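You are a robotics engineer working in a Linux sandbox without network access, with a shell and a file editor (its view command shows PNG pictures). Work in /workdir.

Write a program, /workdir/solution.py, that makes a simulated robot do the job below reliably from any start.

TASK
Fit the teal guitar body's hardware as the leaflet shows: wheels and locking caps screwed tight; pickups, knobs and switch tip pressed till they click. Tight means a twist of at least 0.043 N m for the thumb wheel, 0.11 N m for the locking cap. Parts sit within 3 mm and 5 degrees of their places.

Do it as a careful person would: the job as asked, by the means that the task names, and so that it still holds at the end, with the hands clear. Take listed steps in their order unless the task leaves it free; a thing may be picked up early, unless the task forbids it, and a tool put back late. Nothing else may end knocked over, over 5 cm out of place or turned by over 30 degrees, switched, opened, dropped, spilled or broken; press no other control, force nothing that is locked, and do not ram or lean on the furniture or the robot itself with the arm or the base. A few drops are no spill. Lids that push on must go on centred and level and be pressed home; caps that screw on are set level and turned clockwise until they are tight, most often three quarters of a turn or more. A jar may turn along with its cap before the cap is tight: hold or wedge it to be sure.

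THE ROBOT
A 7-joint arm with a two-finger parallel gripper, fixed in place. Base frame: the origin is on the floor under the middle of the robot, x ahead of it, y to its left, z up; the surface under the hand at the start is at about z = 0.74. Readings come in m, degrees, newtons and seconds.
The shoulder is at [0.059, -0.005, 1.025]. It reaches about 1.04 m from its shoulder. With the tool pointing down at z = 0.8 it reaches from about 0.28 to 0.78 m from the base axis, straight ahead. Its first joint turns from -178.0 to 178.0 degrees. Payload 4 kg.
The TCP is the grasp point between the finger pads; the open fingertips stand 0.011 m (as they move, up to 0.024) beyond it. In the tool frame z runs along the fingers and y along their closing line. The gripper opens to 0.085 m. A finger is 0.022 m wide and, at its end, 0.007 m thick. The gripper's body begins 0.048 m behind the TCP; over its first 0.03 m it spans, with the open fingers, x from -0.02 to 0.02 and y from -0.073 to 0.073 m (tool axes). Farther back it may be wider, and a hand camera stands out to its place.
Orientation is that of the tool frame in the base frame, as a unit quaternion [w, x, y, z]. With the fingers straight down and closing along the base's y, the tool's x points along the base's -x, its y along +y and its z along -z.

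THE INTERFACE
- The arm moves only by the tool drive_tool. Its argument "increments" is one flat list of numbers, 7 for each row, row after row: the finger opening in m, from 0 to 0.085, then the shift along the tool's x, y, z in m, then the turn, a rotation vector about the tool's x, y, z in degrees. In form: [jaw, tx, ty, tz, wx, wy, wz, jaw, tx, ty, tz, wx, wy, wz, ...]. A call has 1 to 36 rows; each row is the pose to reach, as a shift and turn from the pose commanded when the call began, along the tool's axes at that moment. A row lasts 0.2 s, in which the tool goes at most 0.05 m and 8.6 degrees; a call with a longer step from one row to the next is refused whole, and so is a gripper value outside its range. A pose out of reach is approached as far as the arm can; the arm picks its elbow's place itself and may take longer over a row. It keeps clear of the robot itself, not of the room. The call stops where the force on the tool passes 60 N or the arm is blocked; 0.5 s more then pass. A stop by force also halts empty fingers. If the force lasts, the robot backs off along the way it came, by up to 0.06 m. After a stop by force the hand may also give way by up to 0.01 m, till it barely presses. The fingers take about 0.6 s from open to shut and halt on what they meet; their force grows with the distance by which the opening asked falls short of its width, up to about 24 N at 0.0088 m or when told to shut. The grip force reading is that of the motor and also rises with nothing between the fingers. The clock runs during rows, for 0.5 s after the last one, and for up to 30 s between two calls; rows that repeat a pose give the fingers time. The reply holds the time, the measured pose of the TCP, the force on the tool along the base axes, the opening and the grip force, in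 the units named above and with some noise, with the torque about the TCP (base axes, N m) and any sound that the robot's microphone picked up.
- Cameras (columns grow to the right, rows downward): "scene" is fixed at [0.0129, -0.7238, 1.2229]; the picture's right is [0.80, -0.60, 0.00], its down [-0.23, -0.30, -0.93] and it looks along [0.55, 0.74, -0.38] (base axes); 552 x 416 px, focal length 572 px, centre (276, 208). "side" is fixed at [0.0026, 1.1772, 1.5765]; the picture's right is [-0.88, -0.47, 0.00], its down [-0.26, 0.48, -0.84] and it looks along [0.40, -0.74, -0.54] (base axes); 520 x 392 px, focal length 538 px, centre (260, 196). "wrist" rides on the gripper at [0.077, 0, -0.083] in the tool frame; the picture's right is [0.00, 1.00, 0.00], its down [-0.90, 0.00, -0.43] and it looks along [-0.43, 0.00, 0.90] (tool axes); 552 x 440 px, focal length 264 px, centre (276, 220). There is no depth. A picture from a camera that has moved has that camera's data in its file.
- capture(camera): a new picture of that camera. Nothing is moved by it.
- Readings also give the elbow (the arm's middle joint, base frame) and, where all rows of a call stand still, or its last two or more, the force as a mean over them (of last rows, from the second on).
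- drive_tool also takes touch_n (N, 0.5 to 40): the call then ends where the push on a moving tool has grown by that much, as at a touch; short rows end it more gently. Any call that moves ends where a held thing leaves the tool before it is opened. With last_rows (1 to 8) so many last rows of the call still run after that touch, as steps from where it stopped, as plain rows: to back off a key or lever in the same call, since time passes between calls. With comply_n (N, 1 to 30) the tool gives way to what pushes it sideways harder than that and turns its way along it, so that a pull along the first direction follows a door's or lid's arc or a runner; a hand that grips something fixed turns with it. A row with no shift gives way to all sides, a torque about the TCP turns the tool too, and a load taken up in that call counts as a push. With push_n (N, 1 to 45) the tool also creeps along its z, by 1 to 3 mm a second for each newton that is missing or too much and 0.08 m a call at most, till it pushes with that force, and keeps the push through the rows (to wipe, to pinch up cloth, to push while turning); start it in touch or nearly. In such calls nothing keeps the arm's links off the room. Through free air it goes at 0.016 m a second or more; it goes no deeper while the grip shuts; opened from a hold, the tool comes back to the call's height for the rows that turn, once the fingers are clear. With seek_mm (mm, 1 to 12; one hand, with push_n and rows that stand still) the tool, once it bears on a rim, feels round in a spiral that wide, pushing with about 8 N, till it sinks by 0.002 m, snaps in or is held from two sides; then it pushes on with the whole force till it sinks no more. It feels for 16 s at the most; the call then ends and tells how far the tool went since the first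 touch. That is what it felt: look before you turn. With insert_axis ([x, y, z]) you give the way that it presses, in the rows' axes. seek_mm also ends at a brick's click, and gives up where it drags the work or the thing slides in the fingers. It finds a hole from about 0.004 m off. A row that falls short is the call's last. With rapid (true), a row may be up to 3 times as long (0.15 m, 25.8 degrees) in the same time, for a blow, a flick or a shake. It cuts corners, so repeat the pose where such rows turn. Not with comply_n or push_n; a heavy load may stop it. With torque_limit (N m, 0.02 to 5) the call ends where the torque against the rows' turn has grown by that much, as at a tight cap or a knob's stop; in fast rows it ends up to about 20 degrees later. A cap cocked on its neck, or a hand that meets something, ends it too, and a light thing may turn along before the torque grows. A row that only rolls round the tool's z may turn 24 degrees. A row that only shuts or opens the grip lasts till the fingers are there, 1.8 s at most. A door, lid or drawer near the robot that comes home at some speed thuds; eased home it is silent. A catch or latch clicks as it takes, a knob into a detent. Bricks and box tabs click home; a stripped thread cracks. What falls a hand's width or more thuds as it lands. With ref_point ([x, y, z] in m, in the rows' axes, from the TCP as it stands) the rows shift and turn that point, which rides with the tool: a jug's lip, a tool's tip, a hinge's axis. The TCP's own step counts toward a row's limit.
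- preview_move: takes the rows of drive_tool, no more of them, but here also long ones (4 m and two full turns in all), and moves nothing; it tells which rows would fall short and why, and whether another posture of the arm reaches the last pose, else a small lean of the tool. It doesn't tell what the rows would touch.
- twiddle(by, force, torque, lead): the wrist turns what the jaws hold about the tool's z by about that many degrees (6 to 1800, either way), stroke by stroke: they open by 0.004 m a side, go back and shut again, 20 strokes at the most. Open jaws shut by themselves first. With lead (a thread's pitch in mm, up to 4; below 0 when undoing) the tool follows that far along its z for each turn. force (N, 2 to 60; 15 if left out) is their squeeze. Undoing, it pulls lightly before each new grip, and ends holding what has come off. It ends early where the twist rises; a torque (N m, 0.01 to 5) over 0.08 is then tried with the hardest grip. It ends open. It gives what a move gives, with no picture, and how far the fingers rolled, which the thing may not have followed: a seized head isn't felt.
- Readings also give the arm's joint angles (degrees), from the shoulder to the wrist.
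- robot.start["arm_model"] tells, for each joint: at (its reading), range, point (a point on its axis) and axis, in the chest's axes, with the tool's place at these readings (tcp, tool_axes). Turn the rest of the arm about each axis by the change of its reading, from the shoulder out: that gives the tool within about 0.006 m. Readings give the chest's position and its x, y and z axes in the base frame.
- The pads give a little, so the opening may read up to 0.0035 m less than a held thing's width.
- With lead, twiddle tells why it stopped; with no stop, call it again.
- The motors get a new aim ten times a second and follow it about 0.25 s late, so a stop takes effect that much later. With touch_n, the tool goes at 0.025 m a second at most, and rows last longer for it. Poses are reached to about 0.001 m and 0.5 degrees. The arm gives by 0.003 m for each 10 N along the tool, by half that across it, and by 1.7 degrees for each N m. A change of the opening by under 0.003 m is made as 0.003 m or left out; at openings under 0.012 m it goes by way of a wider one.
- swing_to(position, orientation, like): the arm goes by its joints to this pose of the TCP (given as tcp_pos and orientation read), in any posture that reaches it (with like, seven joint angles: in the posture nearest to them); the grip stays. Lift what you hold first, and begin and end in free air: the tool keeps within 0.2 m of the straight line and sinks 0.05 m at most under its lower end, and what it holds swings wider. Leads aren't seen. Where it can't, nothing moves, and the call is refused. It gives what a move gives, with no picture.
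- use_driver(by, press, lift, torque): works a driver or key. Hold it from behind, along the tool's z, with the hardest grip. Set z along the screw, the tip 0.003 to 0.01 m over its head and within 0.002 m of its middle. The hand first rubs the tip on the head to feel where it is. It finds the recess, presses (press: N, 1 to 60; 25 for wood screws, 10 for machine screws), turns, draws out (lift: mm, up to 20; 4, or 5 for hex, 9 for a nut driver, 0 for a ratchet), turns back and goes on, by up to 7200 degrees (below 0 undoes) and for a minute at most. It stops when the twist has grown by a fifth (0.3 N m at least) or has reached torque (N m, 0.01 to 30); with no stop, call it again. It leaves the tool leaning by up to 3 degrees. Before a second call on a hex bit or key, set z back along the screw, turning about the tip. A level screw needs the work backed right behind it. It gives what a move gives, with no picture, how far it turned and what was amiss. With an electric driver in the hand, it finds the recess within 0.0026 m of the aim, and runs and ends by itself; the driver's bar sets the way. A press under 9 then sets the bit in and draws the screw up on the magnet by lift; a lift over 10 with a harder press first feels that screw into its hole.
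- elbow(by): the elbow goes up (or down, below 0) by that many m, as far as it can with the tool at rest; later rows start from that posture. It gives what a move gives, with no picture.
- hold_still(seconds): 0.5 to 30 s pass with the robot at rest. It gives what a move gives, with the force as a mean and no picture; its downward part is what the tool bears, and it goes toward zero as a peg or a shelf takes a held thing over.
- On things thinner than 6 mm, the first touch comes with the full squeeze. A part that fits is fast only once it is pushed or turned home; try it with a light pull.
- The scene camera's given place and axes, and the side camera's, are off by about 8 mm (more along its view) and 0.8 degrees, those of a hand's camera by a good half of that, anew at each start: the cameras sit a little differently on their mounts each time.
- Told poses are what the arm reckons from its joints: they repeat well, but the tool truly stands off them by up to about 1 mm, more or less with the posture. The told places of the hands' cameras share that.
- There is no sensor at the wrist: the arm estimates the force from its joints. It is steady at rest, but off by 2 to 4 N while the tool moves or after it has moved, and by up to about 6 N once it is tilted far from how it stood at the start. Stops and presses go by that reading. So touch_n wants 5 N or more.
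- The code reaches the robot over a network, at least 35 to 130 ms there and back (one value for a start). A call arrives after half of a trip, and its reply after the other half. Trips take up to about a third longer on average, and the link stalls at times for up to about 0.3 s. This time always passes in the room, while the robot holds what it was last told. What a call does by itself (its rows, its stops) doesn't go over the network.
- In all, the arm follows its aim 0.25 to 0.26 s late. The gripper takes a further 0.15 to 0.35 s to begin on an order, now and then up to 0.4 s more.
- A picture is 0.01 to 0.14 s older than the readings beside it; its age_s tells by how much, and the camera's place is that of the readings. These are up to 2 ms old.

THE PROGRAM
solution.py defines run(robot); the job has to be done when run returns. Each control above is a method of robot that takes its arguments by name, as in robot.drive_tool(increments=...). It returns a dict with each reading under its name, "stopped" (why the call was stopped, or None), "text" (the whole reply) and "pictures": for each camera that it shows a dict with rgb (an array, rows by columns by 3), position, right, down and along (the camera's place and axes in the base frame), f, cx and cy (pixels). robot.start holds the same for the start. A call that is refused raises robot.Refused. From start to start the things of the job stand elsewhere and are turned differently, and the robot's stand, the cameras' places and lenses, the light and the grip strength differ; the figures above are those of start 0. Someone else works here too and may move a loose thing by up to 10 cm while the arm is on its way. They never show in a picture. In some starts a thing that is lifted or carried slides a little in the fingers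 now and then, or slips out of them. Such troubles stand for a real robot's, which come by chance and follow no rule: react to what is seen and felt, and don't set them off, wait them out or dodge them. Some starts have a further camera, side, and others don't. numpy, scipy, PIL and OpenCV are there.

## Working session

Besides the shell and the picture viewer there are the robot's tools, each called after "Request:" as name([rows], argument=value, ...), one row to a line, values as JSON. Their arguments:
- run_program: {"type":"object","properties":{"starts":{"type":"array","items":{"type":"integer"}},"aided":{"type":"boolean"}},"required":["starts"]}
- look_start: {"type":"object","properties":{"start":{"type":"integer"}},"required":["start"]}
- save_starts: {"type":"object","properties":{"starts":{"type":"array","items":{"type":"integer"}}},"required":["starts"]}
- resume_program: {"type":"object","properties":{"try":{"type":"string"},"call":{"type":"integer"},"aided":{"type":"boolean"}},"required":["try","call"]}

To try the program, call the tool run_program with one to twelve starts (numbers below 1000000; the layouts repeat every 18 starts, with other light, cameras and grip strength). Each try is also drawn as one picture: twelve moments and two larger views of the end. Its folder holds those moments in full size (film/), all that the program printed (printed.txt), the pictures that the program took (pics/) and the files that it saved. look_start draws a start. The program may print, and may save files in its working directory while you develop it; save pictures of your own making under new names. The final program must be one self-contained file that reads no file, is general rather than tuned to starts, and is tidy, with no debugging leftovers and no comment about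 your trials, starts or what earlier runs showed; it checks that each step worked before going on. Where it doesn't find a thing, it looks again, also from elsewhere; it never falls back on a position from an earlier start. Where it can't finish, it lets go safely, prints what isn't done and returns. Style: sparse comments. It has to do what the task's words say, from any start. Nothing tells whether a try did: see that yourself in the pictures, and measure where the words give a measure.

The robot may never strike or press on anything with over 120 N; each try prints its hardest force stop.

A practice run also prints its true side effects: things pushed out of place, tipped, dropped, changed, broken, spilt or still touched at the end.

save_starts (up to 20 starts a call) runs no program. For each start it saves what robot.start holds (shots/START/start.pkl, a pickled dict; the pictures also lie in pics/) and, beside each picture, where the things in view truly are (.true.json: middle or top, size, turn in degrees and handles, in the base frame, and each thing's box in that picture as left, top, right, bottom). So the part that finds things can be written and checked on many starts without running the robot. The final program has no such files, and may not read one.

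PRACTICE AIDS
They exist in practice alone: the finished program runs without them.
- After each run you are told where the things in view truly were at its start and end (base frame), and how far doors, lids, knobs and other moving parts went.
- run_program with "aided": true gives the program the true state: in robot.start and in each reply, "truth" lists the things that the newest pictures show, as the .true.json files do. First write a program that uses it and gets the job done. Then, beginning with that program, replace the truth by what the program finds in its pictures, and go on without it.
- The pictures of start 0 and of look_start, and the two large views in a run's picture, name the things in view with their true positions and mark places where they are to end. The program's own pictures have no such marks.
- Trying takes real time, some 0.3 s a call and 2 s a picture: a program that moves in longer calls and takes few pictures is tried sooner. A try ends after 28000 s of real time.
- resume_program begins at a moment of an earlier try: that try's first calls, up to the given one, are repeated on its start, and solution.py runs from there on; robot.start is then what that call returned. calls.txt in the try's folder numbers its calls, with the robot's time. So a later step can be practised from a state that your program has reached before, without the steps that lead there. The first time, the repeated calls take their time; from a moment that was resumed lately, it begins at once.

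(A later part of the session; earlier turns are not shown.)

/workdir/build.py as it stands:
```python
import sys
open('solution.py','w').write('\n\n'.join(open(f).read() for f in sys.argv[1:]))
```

Request:
run_program(starts=[0,1,2,3,4,5], aided=true)

```text
start 0: the program ran to its end; ended at 56 s after 39 calls; force stops 0; side effects: none; picture: runs/005_start0/film.png
truly, at the start (base frame, m): guitar body middle [0.621, 0.142, 0.773], turned -89.0 degrees; saddle bridge middle [0.788, 0.522, 0.746], turned -160.0 degrees; stop tailpiece middle [0.497, -0.104, 0.755], turned 76.0 degrees; thumb wheel middle [0.497, 0.472, 0.753], turned -49.0 degrees; locking cap middle [0.64, -0.203, 0.756], turned -89.0 degrees; thumb wheel middle [0.575, 0.444, 0.753], turned -68.0 degrees; locking cap middle [0.428, -0.234, 0.747], turned -97.0 degrees; guitar pickup middle [0.663, -0.129, 0.764], turned -89.0 degrees; guitar pickup middle [0.44, 0.394, 0.761], turned 90.0 degrees; volume knob middle [0.538, -0.351, 0.747], turned -132.0 degrees; volume knob middle [0.477, -0.284, 0.747], turned 62.0 degrees; tone knob middle [0.57, 0.484, 0.756], turned -170.0 degrees; tone knob middle [0.491, 0.521, 0.753], turned -97.0 degrees; switch tip middle [0.59, -0.204, 0.757], turned -89.0 degrees; brown hardware board middle [0.599, -0.164, 0.744], turned -89.0 degrees; green mini plug middle [0.694, -0.282, 0.754], turned -90.0 degrees
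truly, at the end (base frame, m): guitar body middle [0.621, 0.142, 0.773], turned -89.0 degrees; saddle bridge middle [0.788, 0.522, 0.746], turned -160.0 degrees; stop tailpiece middle [0.497, -0.104, 0.755], turned 76.0 degrees; thumb wheel middle [0.497, 0.472, 0.753], turned -49.0 degrees; locking cap middle [0.64, -0.203, 0.756], turned -89.0 degrees; thumb wheel middle [0.575, 0.444, 0.753], turned -68.0 degrees; locking cap middle [0.428, -0.234, 0.747], turned -97.0 degrees; guitar pickup middle [0.663, -0.129, 0.764], turned -89.0 degrees; guitar pickup middle [0.44, 0.394, 0.761], turned 90.0 degrees; volume knob middle [0.538, -0.351, 0.747], turned -132.0 degrees; volume knob middle [0.477, -0.284, 0.747], turned 62.0 degrees; tone knob middle [0.57, 0.484, 0.756], turned -170.0 degrees; tone knob middle [0.491, 0.521, 0.753], turned -97.0 degrees; switch tip middle [0.59, -0.204, 0.757], turned -89.0 degrees; beige hardware board middle [0.593, 0.445, 0.744], turned -90.0 degrees; brown hardware board middle [0.599, -0.164, 0.744], turned -89.0 degrees
[-55.  -3.   0. 117.   0.  56.  -0.] [-44.9, -3.6, 10.0, 117.2, 0.6, 56.3, -0.2] [-1.2 -0.  -0.8] None
[-33.  -3.   0. 117.   0.  56.   0.] [-33.8, -3.1, -0.8, 116.7, 0.2, 56.5, 0.1] [-0.4  0.5 -0.9] None
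[-11.  -3.   0. 117.   0.  56.   0.] [-22.8, -3.1, -11.1, 116.6, -0.6, 56.4, 1.2] [-0.9  0.3 -0.4] None
[ 11.  -3.   0. 117.  -0.  56.  -0.] [-11.8, -2.7, -21.5, 116.0, -1.3, 56.7, 2.1] [-0.   0.4 -0.3] None
[ 33.  -3.   0. 117.  -0.  56.  -0.] [-1.1, -3.0, -31.7, 115.9, -2.5, 56.7, 3.7] [-1.3 -0.   0.3] None
[ 55.  -3.   0. 117.  -0.  56.   0.] [9.6, -3.0, -42.6, 115.5, -2.7, 56.8, 4.1] [-0.6 -0.4  0.6] None
[55. 24.  0. 88. -0. 46.  0.] [29.8, 29.6, -39.2, 86.3, 27.0, 50.3, -20.8] [0.6 0.2 0.4] None
[33. 24.  0. 88.  0. 46.  0.] [10.2, 28.0, -34.4, 87.5, 23.4, 48.0, -17.7] [ 0.1 -1.3  0.2] None
[11. 24.  0. 88.  0. 46. -0.] [-7.9, 27.1, -28.6, 86.9, 19.2, 48.1, -14.7] [ 0.1 -0.2  0.5] None
[-11.  24.   0.  88.  -0.  46.   0.] [-26.1, 26.2, -22.5, 87.0, 14.9, 47.4, -11.7] [0.2 0.2 0. ] None
[-33.  24.   0.  88.  -0.  46.  -0.] [-43.3, 25.0, -14.8, 87.9, 9.1, 45.9, -6.9] [-0.6  0.7 -0.7] None
[-55.  24.   0.  88.   0.  46.  -0.] [-60.6, 24.5, -8.1, 87.8, 5.5, 46.1, -4.4] [-0.6  0.7 -0.6] None
[  15.   38.    0.   69.   -0.   74. -116.] [10.3, 38.1, -7.7, 68.3, 4.8, 74.0, -118.6] [ 0.  -1.7  0.9] None
[ 15.  38.   0.  69.  -0.  74. -41.] [2.0, 40.4, -25.0, 67.6, 16.4, 75.5, -51.8] [ 0.3  0.2 -0.1] None
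[15. 38.  0. 69. -0. 74. 39.] [-6.1, 44.3, -43.3, 67.8, 29.2, 78.3, 20.2] [-0.4 -0.6 -0.5] None
[ 15.  38.   0.  69.  -0.  74. 114.] [-11.3, 49.9, -59.4, 67.3, 41.5, 83.4, 87.6] [ 0.2  0.2 -0.3] None
[ -1.  46.   0.  72. -30.  73. 117.] [-28.0, 62.4, -65.7, 71.3, 25.4, 70.4, 78.9] [-0.6  0.7  0.5] None
[  30.   46.    0.   72.   30.   73. -118.] [33.3, 46.2, 6.3, 72.0, 25.9, 71.8, -114.6] [-0.1 -0.3 -0.6] None
[15. 43.  0. 77. -0. 59. -1.] [-0.9, 47.2, -29.7, 76.7, 24.4, 62.2, -17.8] [-0.1  0.4  0. ] None

start 1: the program ran to its end; ended at 51 s after 39 calls; force stops 0; side effects: none; picture: runs/005_start1/film.png
truly, at the start (base frame, m): guitar body middle [0.523, -0.02, 0.773], turned -90.0 degrees; saddle bridge middle [0.495, 0.432, 0.746], turned 118.0 degrees; stop tailpiece middle [0.423, -0.291, 0.755], turned -90.0 degrees; thumb wheel middle [0.583, 0.443, 0.744], turned 164.0 degrees; locking cap middle [0.533, -0.365, 0.756], turned -90.0 degrees; thumb wheel middle [0.498, 0.336, 0.753], turned -109.0 degrees; locking cap middle [0.401, -0.413, 0.749], turned -7.0 degrees; guitar pickup middle [0.615, -0.347, 0.764], turned -115.0 degrees; guitar pickup middle [0.657, 0.254, 0.76], turned 88.0 degrees; volume knob middle [0.429, -0.357, 0.756], turned 171.0 degrees; volume knob middle [0.691, -0.266, 0.747], turned -51.0 degrees; tone knob middle [0.456, 0.335, 0.756], turned -90.0 degrees; tone knob middle [0.412, 0.404, 0.747], turned 171.0 degrees; switch tip middle [0.483, -0.365, 0.757], turned -90.0 degrees; brown hardware board middle [0.493, -0.325, 0.744], turned -90.0 degrees; green mini plug middle [0.594, -0.432, 0.754], turned -90.0 degrees
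truly, at the end (base frame, m): guitar body middle [0.523, -0.02, 0.773], turned -90.0 degrees; saddle bridge middle [0.495, 0.432, 0.746], turned 118.0 degrees; stop tailpiece middle [0.423, -0.291, 0.755], turned -90.0 degrees; thumb wheel middle [0.583, 0.443, 0.744], turned 164.0 degrees; locking cap middle [0.533, -0.365, 0.756], turned -90.0 degrees; thumb wheel middle [0.498, 0.336, 0.753], turned -109.0 degrees; locking cap middle [0.401, -0.413, 0.749], turned -7.0 degrees; guitar pickup middle [0.615, -0.347, 0.764], turned -115.0 degrees; guitar pickup middle [0.657, 0.254, 0.76], turned 88.0 degrees; volume knob middle [0.429, -0.357, 0.756], turned 171.0 degrees; volume knob middle [0.691, -0.266, 0.747], turned -51.0 degrees; tone knob middle [0.456, 0.335, 0.756], turned -90.0 degrees; tone knob middle [0.412, 0.404, 0.747], turned 171.0 degrees; switch tip middle [0.483, -0.365, 0.757], turned -90.0 degrees; brown hardware board middle [0.493, -0.325, 0.744], turned -90.0 degrees; beige hardware board middle [0.493, 0.295, 0.744], turned -90.0 degrees
[-55.  -3.   0. 117.   0.  56.  -0.] [-46.3, -3.6, 8.8, 117.1, 0.4, 56.4, 0.1] [-0.9  0.1 -0.4] None
[-33.  -3.   0. 117.   0.  56.   0.] [-35.2, -3.2, -2.0, 116.7, -0.2, 56.4, 0.4] [ 0.2  1.  -0.3] None
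[-11.  -3.   0. 117.   0.  56.   0.] [-24.3, -3.0, -12.1, 116.3, -1.1, 56.5, 1.5] [-0.  -0.2  0.5] None
[ 11.  -3.   0. 117.  -0.  56.  -0.] [-13.2, -2.9, -22.5, 116.1, -1.8, 56.5, 2.6] [ 0.4 -0.1  0. ] None
[ 33.  -3.   0. 117.  -0.  56.  -0.] [-2.3, -2.8, -33.0, 115.7, -2.1, 56.8, 3.0] [ 0.1 -0.3  0.7] None
[ 55.  -3.   0. 117.  -0.  56.   0.] [8.3, -3.0, -43.5, 115.5, -2.9, 56.8, 4.5] [ 0.3 -0.3  0.6] None
[55. 24.  0. 88. -0. 46.  0.] [29.9, 29.6, -39.3, 86.4, 27.3, 50.2, -20.7] [0.5 0.4 0.8] None
[33. 24.  0. 88.  0. 46.  0.] [10.3, 28.2, -34.5, 87.0, 23.3, 48.5, -18.1] [ 0.8 -0.6  0.2] None
[11. 24.  0. 88.  0. 46. -0.] [-8.6, 27.2, -29.2, 86.9, 19.1, 48.1, -14.4] [-0.2 -1.  -0.1] None
[-11.  24.   0.  88.  -0.  46.   0.] [-25.1, 25.8, -20.9, 87.4, 14.0, 46.9, -10.9] [-0.7 -0.7 -0.2] None
[-33.  24.   0.  88.  -0.  46.  -0.] [-43.6, 25.2, -15.0, 87.3, 9.2, 46.6, -6.7] [-1.1 -0.7 -0.4] None
[-55.  24.   0.  88.   0.  46.  -0.] [-61.1, 24.5, -8.7, 87.8, 5.7, 46.0, -4.4] [-1.3  0.4 -0.7] None
[  -3.   23.    0.   94.   -0.   63. -115.] [-5.0, 23.0, -3.5, 94.1, 1.7, 62.9, -116.5] [ 0.3  1.3 -0.7] None
[ -3.  23.   0.  94.  -0.  63. -40.] [-16.9, 24.6, -20.6, 93.4, 9.6, 63.8, -48.5] [ 0.  -0.1  0.1] None
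[-3. 23.  0. 94. -0. 63. 40.] [-29.7, 28.6, -40.4, 93.0, 19.8, 65.9, 22.0] [ 0.1 -0.8 -0.6] None
[ -3.  23.   0.  94.  -0.  63. 115.] [-40.0, 36.2, -61.2, 92.8, 33.2, 71.1, 85.0] [ 0.2 -0.1 -0.2] None
[-22.  34.   0.  98. -32.  64. 128.] [-57.6, 51.1, -63.4, 96.3, 16.6, 57.4, 83.6] [ 0.5  0.  -0.2] None
[  17.   34.    0.   98.   32.   63. -127.] [23.8, 33.8, 11.1, 97.8, 26.1, 60.9, -122.0] [ 0.5 -0.2  0.1] None
[ -3.  31.   0. 103.  -0.  46.   0.] [-19.8, 33.7, -25.2, 102.1, 18.4, 48.4, -16.8] [-0.2  0.1 -0.3] None

start 2: the program ran to its end; ended at 56 s after 39 calls; force stops 0; side effects: none; picture: runs/005_start2/film.png
truly, at the start (base frame, m): guitar body middle [0.643, 0.13, 0.773], turned -90.0 degrees; saddle bridge middle [0.484, 0.422, 0.746], turned -20.0 degrees; stop tailpiece middle [0.588, -0.12, 0.755], turned -73.0 degrees; thumb wheel middle [0.539, 0.363, 0.744], turned -160.0 degrees; locking cap middle [0.683, -0.215, 0.756], turned -90.0 degrees; thumb wheel middle [0.644, 0.484, 0.753], turned -173.0 degrees; locking cap middle [0.687, -0.254, 0.747], turned -55.0 degrees; guitar pickup middle [0.514, -0.344, 0.755], turned -32.0 degrees; guitar pickup middle [0.849, 0.409, 0.755], turned 59.0 degrees; volume knob middle [0.64, -0.337, 0.747], turned 24.0 degrees; volume knob middle [0.587, -0.272, 0.747], turned 89.0 degrees; tone knob middle [0.555, 0.525, 0.752], turned -5.0 degrees; tone knob middle [0.533, 0.485, 0.756], turned -90.0 degrees; switch tip middle [0.651, -0.225, 0.755], turned 155.0 degrees
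truly, at the end (base frame, m): guitar body middle [0.643, 0.13, 0.773], turned -90.0 degrees; saddle bridge middle [0.484, 0.422, 0.746], turned -20.0 degrees; stop tailpiece middle [0.588, -0.12, 0.755], turned -73.0 degrees; thumb wheel middle [0.539, 0.363, 0.744], turned -160.0 degrees; locking cap middle [0.683, -0.215, 0.756], turned -90.0 degrees; thumb wheel middle [0.644, 0.484, 0.753], turned -173.0 degrees; locking cap middle [0.687, -0.254, 0.747], turned -55.0 degrees; guitar pickup middle [0.514, -0.344, 0.755], turned -32.0 degrees; guitar pickup middle [0.849, 0.409, 0.755], turned 59.0 degrees; volume knob middle [0.64, -0.337, 0.747], turned 24.0 degrees; volume knob middle [0.587, -0.272, 0.747], turned 89.0 degrees; tone knob middle [0.555, 0.525, 0.752], turned -5.0 degrees; tone knob middle [0.533, 0.485, 0.756], turned -90.0 degrees; switch tip middle [0.651, -0.225, 0.755], turned 155.0 degrees; brown hardware board middle [0.643, -0.175, 0.744], turned -90.0 degrees; beige hardware board middle [0.643, 0.445, 0.744], turned -90.0 degrees
[-55.  -3.   0. 117.   0.  56.  -0.] [-5.7, -6.7, 45.3, 117.9, 6.3, 56.5, -6.6] [ 0.6 -0.5  1. ] None
[-33.  -3.   0. 117.   0.  56.   0.] [3.9, -5.1, 34.1, 117.7, 4.1, 56.5, -4.5] [0.9 1.  0.4] None
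[-11.  -3.   0. 117.   0.  56.   0.] [13.4, -4.3, 22.8, 117.3, 2.4, 56.5, -2.5] [0.7 0.6 0.8] None
[ 11.  -3.   0. 117.  -0.  56.  -0.] [23.1, -3.5, 11.2, 116.8, 1.4, 56.7, -1.4] [0.3 0.5 0.3] None
[ 33.  -3.   0. 117.  -0.  56.  -0.] [32.8, -3.1, -0.1, 116.6, 0.2, 56.7, -0.2] [-0.1 -0.2 -0.1] None
[ 55.  -3.   0. 117.  -0.  56.   0.] [42.7, -2.9, -11.5, 116.3, -0.7, 56.6, 1.2] [ 0.1 -0.3 -0.2] None
[55. 24.  0. 88. -0. 46.  0.] [50.9, 24.4, -5.6, 87.4, 3.3, 46.3, -2.4] [ 1.1 -0.2  1. ] None
[33. 24.  0. 88.  0. 46.  0.] [33.1, 24.1, 0.8, 87.7, -1.1, 46.2, 0.9] [ 0.1 -0.3  0.8] None
[11. 24.  0. 88.  0. 46. -0.] [15.5, 24.1, 7.2, 88.0, -5.0, 46.2, 4.2] [ 0.2 -0.6  0.4] None
[-11.  24.   0.  88.  -0.  46.   0.] [-1.2, 24.3, 15.3, 88.0, -10.7, 46.8, 9.0] [ 0.4 -0.6  0.5] None
[-33.  24.   0.  88.  -0.  46.  -0.] [-18.6, 24.6, 21.8, 88.5, -14.4, 47.0, 11.6] [-0.3  0.1  0. ] None
[-55.  24.   0.  88.   0.  46.  -0.] [-36.7, 25.3, 28.0, 88.5, -18.7, 48.0, 15.1] [-0.  -0.5  0.8] None
[  13.   40.    0.   64.   -0.   76. -115.] [29.6, 42.9, 35.2, 64.6, -23.4, 79.1, -99.8] [ 0.1 -0.8 -1.2] None
[ 13.  40.   0.  64.  -0.  76. -40.] [21.4, 40.8, 17.3, 64.2, -11.2, 76.6, -33.2] [-0.4 -0.1 -1.3] None
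[13. 40.  0. 64. -0. 76. 40.] [12.5, 40.5, -0.6, 63.4, 0.5, 76.1, 39.4] [ 0.7 -0.1 -0.3] None
[ 13.  40.   0.  64.  -0.  76. 115.] [4.2, 42.0, -18.6, 63.0, 12.9, 76.8, 106.6] [ 0.7  0.  -0.2] None
[ -2.  48.   0.  68. -30.  75. 115.] [-14.2, 51.1, -25.6, 67.0, -10.6, 70.0, 103.1] [ 0.4 -0.7 -0.8] None
[  28.   49.    0.   67.   30.   75. -116.] [49.5, 54.7, 47.7, 68.2, -7.5, 70.6, -91.3] [ 0.   0.  -0.3] None
[13. 46.  0. 73. -0. 62. -0.] [17.4, 45.7, 8.7, 72.7, -7.1, 62.1, 4.5] [0.2 0.1 0.1] None

start 3: the program ran to its end; ended at 58 s after 39 calls; force stops 0; side effects: none; picture: runs/005_start3/film.png
truly, at the start (base frame, m): guitar body middle [0.512, 0.083, 0.773], turned -93.0 degrees; saddle bridge middle [0.438, 0.364, 0.755], turned -89.0 degrees; stop tailpiece middle [0.423, -0.191, 0.755], turned -90.0 degrees; thumb wheel middle [0.684, 0.368, 0.744], turned -117.0 degrees; locking cap middle [0.461, -0.268, 0.756], turned 71.0 degrees; thumb wheel middle [0.479, 0.407, 0.753], turned -128.0 degrees; locking cap middle [0.6, -0.237, 0.756], turned -176.0 degrees; guitar pickup middle [0.407, -0.341, 0.755], turned 85.0 degrees; guitar pickup middle [0.547, 0.534, 0.755], turned 24.0 degrees; volume knob middle [0.314, -0.137, 0.747], turned -24.0 degrees; volume knob middle [0.689, -0.271, 0.747], turned 155.0 degrees; tone knob middle [0.448, 0.503, 0.747], turned 89.0 degrees; tone knob middle [0.397, 0.437, 0.756], turned -89.0 degrees; switch tip middle [0.515, -0.188, 0.755], turned -44.0 degrees; brown hardware board middle [0.493, -0.225, 0.744], turned -90.0 degrees; green mini plug middle [0.594, -0.332, 0.754], turned -90.0 degrees
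truly, at the end (base frame, m): guitar body middle [0.512, 0.083, 0.773], turned -93.0 degrees; saddle bridge middle [0.438, 0.364, 0.755], turned -89.0 degrees; stop tailpiece middle [0.423, -0.191, 0.755], turned -90.0 degrees; thumb wheel middle [0.684, 0.368, 0.744], turned -117.0 degrees; locking cap middle [0.461, -0.268, 0.756], turned 71.0 degrees; thumb wheel middle [0.479, 0.407, 0.753], turned -128.0 degrees; locking cap middle [0.6, -0.237, 0.756], turned -176.0 degrees; guitar pickup middle [0.407, -0.341, 0.755], turned 85.0 degrees; guitar pickup middle [0.547, 0.534, 0.755], turned 24.0 degrees; volume knob middle [0.314, -0.137, 0.747], turned -24.0 degrees; volume knob middle [0.689, -0.271, 0.747], turned 155.0 degrees; tone knob middle [0.448, 0.503, 0.747], turned 89.0 degrees; tone knob middle [0.397, 0.437, 0.756], turned -89.0 degrees; brown hardware board middle [0.493, -0.225, 0.744], turned -90.0 degrees; beige hardware board middle [0.508, 0.399, 0.744], turned -89.0 degrees; guitar leaflet middle [0.845, 0.023, 0.873], turned -76.0 degrees
[-55.  -3.   0. 117.   0.  56.  -0.] [-33.0, -3.7, 21.2, 116.8, 1.9, 57.0, -1.8] [-0.9 -1.3  0.4] None
[-33.  -3.   0. 117.   0.  56.   0.] [-22.2, -3.4, 10.0, 116.7, 1.3, 56.8, -1.1] [0.6 0.5 0.2] None
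[-11.  -3.   0. 117.   0.  56.   0.] [-11.7, -3.2, -0.6, 116.8, 0.2, 56.4, 0.2] [-0.3  0.1 -0.6] None
[ 11.  -3.   0. 117.  -0.  56.  -0.] [-1.1, -3.0, -11.3, 116.5, -0.7, 56.4, 1.1] [-0.5  0.2 -0.2] None
[ 33.  -3.   0. 117.  -0.  56.  -0.] [9.6, -2.7, -22.1, 115.9, -1.2, 56.7, 2.1] [-0.3  0.4 -0.1] None
[ 55.  -3.   0. 117.  -0.  56.   0.] [20.0, -2.7, -32.9, 115.7, -2.0, 56.9, 2.8] [-0.7 -0.3  0. ] None
[55. 24.  0. 88. -0. 46.  0.] [34.4, 27.9, -31.3, 86.5, 20.7, 48.7, -15.9] [ 0.1  0.3 -0.5] None
[33. 24.  0. 88.  0. 46.  0.] [16.8, 26.4, -24.4, 86.8, 16.1, 47.8, -12.4] [-0.5  1.   1. ] None
[11. 24.  0. 88.  0. 46. -0.] [-1.9, 25.5, -18.9, 87.5, 12.5, 46.6, -9.6] [-0.4 -0.4  0. ] None
[-11.  24.   0.  88.  -0.  46.   0.] [-18.8, 24.9, -11.4, 87.7, 7.2, 45.9, -5.4] [ 0.8  0.6 -1.2] None
[-33.  24.   0.  88.  -0.  46.  -0.] [-37.1, 24.5, -5.8, 87.6, 3.7, 46.1, -2.9] [ 0.1  0.3 -0.9] None
[-55.  24.   0.  88.   0.  46.  -0.] [-54.3, 24.1, 1.7, 88.1, -1.8, 45.9, 1.7] [-0.6  0.7 -0.8] None
[  11.   22.    0.   95.   -0.   63. -115.] [10.1, 22.7, -0.5, 94.8, 0.1, 62.7, -115.2] [ 0.4 -1.2 -1.3] None
[ 11.  22.   0.  95.  -0.  63. -40.] [-1.7, 24.0, -17.9, 94.1, 8.2, 63.3, -48.2] [ 0.6  0.1 -0.7] None
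[11. 22.  0. 95. -0. 63. 40.] [-14.6, 27.3, -37.5, 94.0, 18.0, 64.8, 23.2] [ 0.2  0.  -0.6] None
[ 11.  22.   0.  95.  -0.  63. 115.] [-25.0, 33.8, -56.8, 93.4, 29.9, 69.4, 87.1] [ 0.4  0.1 -0.4] None
[ -9.  33.   0.  98. -32.  63. 128.] [-43.0, 48.6, -59.4, 97.0, 12.3, 56.5, 87.1] [-0.4 -0.3 -0.7] None
[  30.   33.    0.   98.   32.   63. -128.] [40.4, 33.8, 15.5, 98.5, 23.5, 59.9, -120.4] [-0.2  0.  -0.4] None
[ 11.  30.   0. 103.  -0.  46.  -0.] [-4.3, 32.6, -22.0, 102.9, 16.0, 47.6, -15.1] [-0.5  0.   0. ] None

start 4: the program ran to its end; ended at 58 s after 39 calls; force stops 0; side effects: none; picture: runs/005_start4/film.png
truly, at the start (base frame, m): guitar body middle [0.543, -0.02, 0.773], turned -90.0 degrees; saddle bridge middle [0.458, 0.252, 0.755], turned -177.0 degrees; stop tailpiece middle [0.473, -0.291, 0.755], turned -90.0 degrees; thumb wheel middle [0.712, 0.256, 0.744], turned -99.0 degrees; locking cap middle [0.583, -0.365, 0.756], turned -90.0 degrees; thumb wheel middle [0.567, 0.333, 0.753], turned -90.0 degrees; locking cap middle [0.728, -0.282, 0.747], turned -128.0 degrees; guitar pickup middle [0.75, -0.079, 0.755], turned -26.0 degrees; guitar pickup middle [0.377, 0.264, 0.76], turned -8.0 degrees; volume knob middle [0.452, -0.448, 0.747], turned 28.0 degrees; volume knob middle [0.365, -0.407, 0.747], turned -51.0 degrees; tone knob middle [0.427, 0.393, 0.747], turned 142.0 degrees; tone knob middle [0.512, 0.395, 0.747], turned -88.0 degrees; switch tip middle [0.533, -0.365, 0.757], turned -90.0 degrees; beige hardware board middle [0.53, 0.294, 0.744], turned -90.0 degrees
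truly, at the end (base frame, m): guitar body middle [0.543, -0.02, 0.773], turned -90.0 degrees; saddle bridge middle [0.458, 0.252, 0.755], turned -177.0 degrees; stop tailpiece middle [0.473, -0.291, 0.755], turned -90.0 degrees; thumb wheel middle [0.712, 0.256, 0.744], turned -99.0 degrees; locking cap middle [0.583, -0.365, 0.756], turned -90.0 degrees; thumb wheel middle [0.567, 0.333, 0.753], turned -90.0 degrees; locking cap middle [0.728, -0.282, 0.747], turned -128.0 degrees; guitar pickup middle [0.75, -0.079, 0.755], turned -26.0 degrees; guitar pickup middle [0.377, 0.264, 0.76], turned -8.0 degrees; volume knob middle [0.452, -0.448, 0.747], turned 28.0 degrees; volume knob middle [0.365, -0.407, 0.747], turned -51.0 degrees; tone knob middle [0.427, 0.393, 0.747], turned 142.0 degrees; tone knob middle [0.512, 0.395, 0.747], turned -88.0 degrees; switch tip middle [0.533, -0.365, 0.757], turned -90.0 degrees; brown hardware board middle [0.543, -0.325, 0.744], turned -90.0 degrees; beige hardware board middle [0.53, 0.294, 0.744], turned -90.0 degrees
[-55.  -3.   0. 117.   0.  56.  -0.] [-22.5, -4.7, 30.5, 117.6, 3.2, 56.6, -3.5] [-0.2  1.4 -1. ] None
[-33.  -3.   0. 117.   0.  56.   0.] [-12.5, -4.2, 19.9, 117.4, 1.5, 56.4, -1.7] [-0.8 -0.2 -0.1] None
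[-11.  -3.   0. 117.   0.  56.   0.] [-2.0, -3.4, 8.5, 116.8, 1.0, 56.7, -1.2] [-0.5 -0.  -0.2] None
[ 11.  -3.   0. 117.  -0.  56.  -0.] [8.2, -3.4, -2.4, 116.8, -0.2, 56.4, 0.4] [-0.9  0.1  0.4] None
[ 33.  -3.   0. 117.  -0.  56.  -0.] [18.3, -3.1, -13.3, 116.2, -1.2, 56.6, 1.8] [ 0.8 -0.5  1.3] None
[ 55.  -3.   0. 117.  -0.  56.   0.] [28.8, -3.1, -24.6, 116.1, -1.5, 56.5, 2.4] [-0.1 -0.5  0.8] None
[55. 24.  0. 88. -0. 46.  0.] [41.5, 25.9, -20.0, 86.7, 13.1, 47.4, -10.0] [1.1 0.4 1.5] None
[33. 24.  0. 88.  0. 46.  0.] [23.8, 25.0, -13.4, 87.2, 8.3, 46.7, -6.3] [-0.5  0.9  0.7] None
[11. 24.  0. 88.  0. 46. -0.] [6.1, 24.5, -6.5, 87.7, 3.3, 46.2, -2.4] [-0.6 -0.  -0.9] None
[-11.  24.   0.  88.  -0.  46.   0.] [-10.6, 24.0, 1.0, 88.2, -1.0, 45.8, 0.8] [-1.1  0.4 -0.9] None
[-33.  24.   0.  88.  -0.  46.  -0.] [-27.5, 23.9, 8.4, 88.5, -5.4, 45.9, 4.4] [-1.7  0.1 -0.4] None
[-55.  24.   0.  88.   0.  46.  -0.] [-44.8, 24.2, 15.4, 88.6, -10.3, 46.3, 8.4] [-0.4  0.5 -0.3] None
[  -2.   25.    0.   90.   -0.   64. -115.] [13.5, 26.3, 24.1, 90.8, -11.3, 65.6, -104.2] [ 0.  -1.4 -1. ] None
[ -2.  25.   0.  90.  -0.  64. -40.] [1.9, 25.3, 6.9, 90.3, -3.1, 64.6, -36.8] [ 0.4 -1.6  0. ] None
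[-2. 25.  0. 90. -0. 64. 40.] [-10.6, 26.1, -11.6, 89.7, 5.4, 64.9, 35.7] [ 0.2 -0.9  0.1] None
[ -2.  25.   0.  90.  -0.  64. 115.] [-22.8, 28.7, -31.0, 89.7, 15.9, 66.0, 101.1] [-0.4  0.  -0.3] None
[-21.  36.   0.  94. -32.  65. 126.] [-42.8, 41.0, -35.7, 92.8, -8.2, 58.1, 105.6] [0.4 0.6 0.2] None
[  16.   36.    0.   94.   32.   65. -126.] [40.5, 39.9, 40.1, 94.6, 5.9, 58.1, -102.7] [-0.2  0.6  0.5] None
[-2. 33.  0. 99. -0. 48.  0.] [-3.1, 32.9, -0.9, 98.8, 0.8, 48.3, -0.2] [ 0.2  0.9 -0.3] None

start 5: the program ran to its end; ended at 55 s after 39 calls; force stops 0; side effects: none; picture: runs/005_start5/film.png
truly, at the start (base frame, m): guitar body middle [0.462, 0.032, 0.773], turned -93.0 degrees; saddle bridge middle [0.508, 0.298, 0.755], turned -127.0 degrees; stop tailpiece middle [0.362, -0.252, 0.755], turned -172.0 degrees; thumb wheel middle [0.625, 0.279, 0.744], turned 26.0 degrees; locking cap middle [0.483, -0.315, 0.756], turned -90.0 degrees; thumb wheel middle [0.48, 0.373, 0.753], turned -90.0 degrees; locking cap middle [0.65, -0.232, 0.747], turned -122.0 degrees; guitar pickup middle [0.508, -0.241, 0.764], turned -90.0 degrees; guitar pickup middle [0.442, 0.497, 0.755], turned 178.0 degrees; volume knob middle [0.389, -0.403, 0.747], turned -38.0 degrees; volume knob middle [0.626, -0.329, 0.747], turned 178.0 degrees; tone knob middle [0.406, 0.396, 0.756], turned -142.0 degrees; tone knob middle [0.326, 0.413, 0.752], turned 3.0 degrees; switch tip middle [0.491, -0.287, 0.755], turned -5.0 degrees; guitar leaflet middle [0.811, 0.008, 0.873], turned -89.0 degrees
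truly, at the end (base frame, m): guitar body middle [0.462, 0.032, 0.773], turned -93.0 degrees; saddle bridge middle [0.508, 0.298, 0.755], turned -127.0 degrees; stop tailpiece middle [0.362, -0.252, 0.755], turned -172.0 degrees; thumb wheel middle [0.625, 0.279, 0.744], turned 26.0 degrees; locking cap middle [0.483, -0.315, 0.756], turned -90.0 degrees; thumb wheel middle [0.48, 0.373, 0.753], turned -90.0 degrees; locking cap middle [0.65, -0.232, 0.747], turned -122.0 degrees; guitar pickup middle [0.508, -0.241, 0.764], turned -90.0 degrees; guitar pickup middle [0.442, 0.497, 0.755], turned 178.0 degrees; volume knob middle [0.389, -0.403, 0.747], turned -38.0 degrees; volume knob middle [0.626, -0.329, 0.747], turned 178.0 degrees; tone knob middle [0.406, 0.396, 0.756], turned -142.0 degrees; tone knob middle [0.326, 0.413, 0.752], turned 3.0 degrees; beige hardware board middle [0.444, 0.333, 0.744], turned -90.0 degrees; brown hardware board middle [0.443, -0.275, 0.744], turned -90.0 degrees; guitar leaflet middle [0.811, 0.008, 0.873], turned -89.0 degrees
[-55.  -3.   0. 117.   0.  56.  -0.] [-28.4, -4.1, 25.4, 117.2, 2.2, 56.5, -2.2] [ 0.5 -1.4  0. ] None
[-33.  -3.   0. 117.   0.  56.   0.] [-17.8, -3.4, 14.3, 116.9, 1.4, 56.7, -1.5] [ 1.   0.5 -0.8] None
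[-11.  -3.   0. 117.   0.  56.   0.] [-7.3, -3.1, 3.4, 116.7, 0.7, 56.6, -0.5] [ 0.2  0.5 -0.7] None
[ 11.  -3.   0. 117.  -0.  56.  -0.] [3.0, -3.1, -7.3, 116.6, -0.5, 56.4, 1.2] [-0.2  0.  -0.2] None
[ 33.  -3.   0. 117.  -0.  56.  -0.] [13.6, -2.9, -18.5, 116.1, -0.9, 56.7, 1.2] [-0.9  0.5  0.2] None
[ 55.  -3.   0. 117.  -0.  56.   0.] [24.0, -2.9, -29.4, 115.8, -1.7, 56.8, 2.7] [-1.6  0.2  0.4] None
[55. 24.  0. 88. -0. 46.  0.] [39.1, 26.4, -23.8, 86.8, 15.7, 47.7, -12.0] [-0.6  0.   0. ] None
[33. 24.  0. 88.  0. 46.  0.] [21.2, 25.2, -17.0, 87.7, 11.0, 46.2, -8.3] [ 0.4 -1.4  0.1] None
[11. 24.  0. 88.  0. 46. -0.] [3.9, 24.7, -10.0, 87.6, 5.9, 46.2, -4.5] [-0.4  0.8 -0.6] None
[-11.  24.   0.  88.  -0.  46.   0.] [-13.4, 24.2, -2.8, 87.8, 0.9, 46.0, -0.4] [-0.7 -0.3 -0.4] None
[-33.  24.   0.  88.  -0.  46.  -0.] [-30.1, 24.1, 4.8, 87.9, -3.5, 46.1, 3.2] [ 0.2 -0.7  0.2] None
[-55.  24.   0.  88.   0.  46.  -0.] [-46.8, 24.2, 12.3, 88.1, -8.1, 46.4, 6.6] [-0.2 -0.2 -0.7] None
[   5.   16.    0.  105.   -0.   59. -115.] [11.1, 15.6, 8.3, 105.3, -2.4, 59.4, -112.3] [ 0.3 -1.1 -0.4] None
[  5.  16.   0. 105.  -0.  59. -40.] [1.0, 15.8, -4.7, 105.1, 1.7, 59.2, -42.1] [-0.4  0.  -0.4] None
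[  5.  16.   0. 105.  -0.  59.  40.] [-10.5, 16.9, -19.3, 104.7, 6.5, 59.4, 33.3] [ 0.4  0.  -0.1] None
[  5.  16.   0. 105.  -0.  59. 115.] [-23.5, 19.5, -36.8, 104.3, 13.2, 60.3, 101.4] [0.2 0.2 0. ] None
[-17.  28.   0. 109. -32.  60. 133.] [-44.0, 34.0, -38.8, 107.7, -10.8, 52.5, 110.7] [-0.1  0.   0.1] None
[  27.   28.    0.  109.   32.   60. -133.] [47.8, 30.0, 30.1, 109.2, 17.5, 54.1, -117.1] [ 0.6  0.2 -0.3] None
[  5.  25.   0. 114.  -0.  41.  -0.] [-0.9, 25.1, -7.4, 114.2, 4.8, 40.6, -4.7] [-0.3  0.  -0.6] None
```

```bash
cd /workdir; ls runs
```

```text
002_start5
003_start5
004_start5
005_start0
005_start1
005_start2
005_start3
005_start4
005_start5
```

```bash
cd /workdir; sed -i 's/; print(np.round(posture.*$//' t_collect.py; python3 build.py src/a_core.py t_collect.py
```

```text
(no output)
```

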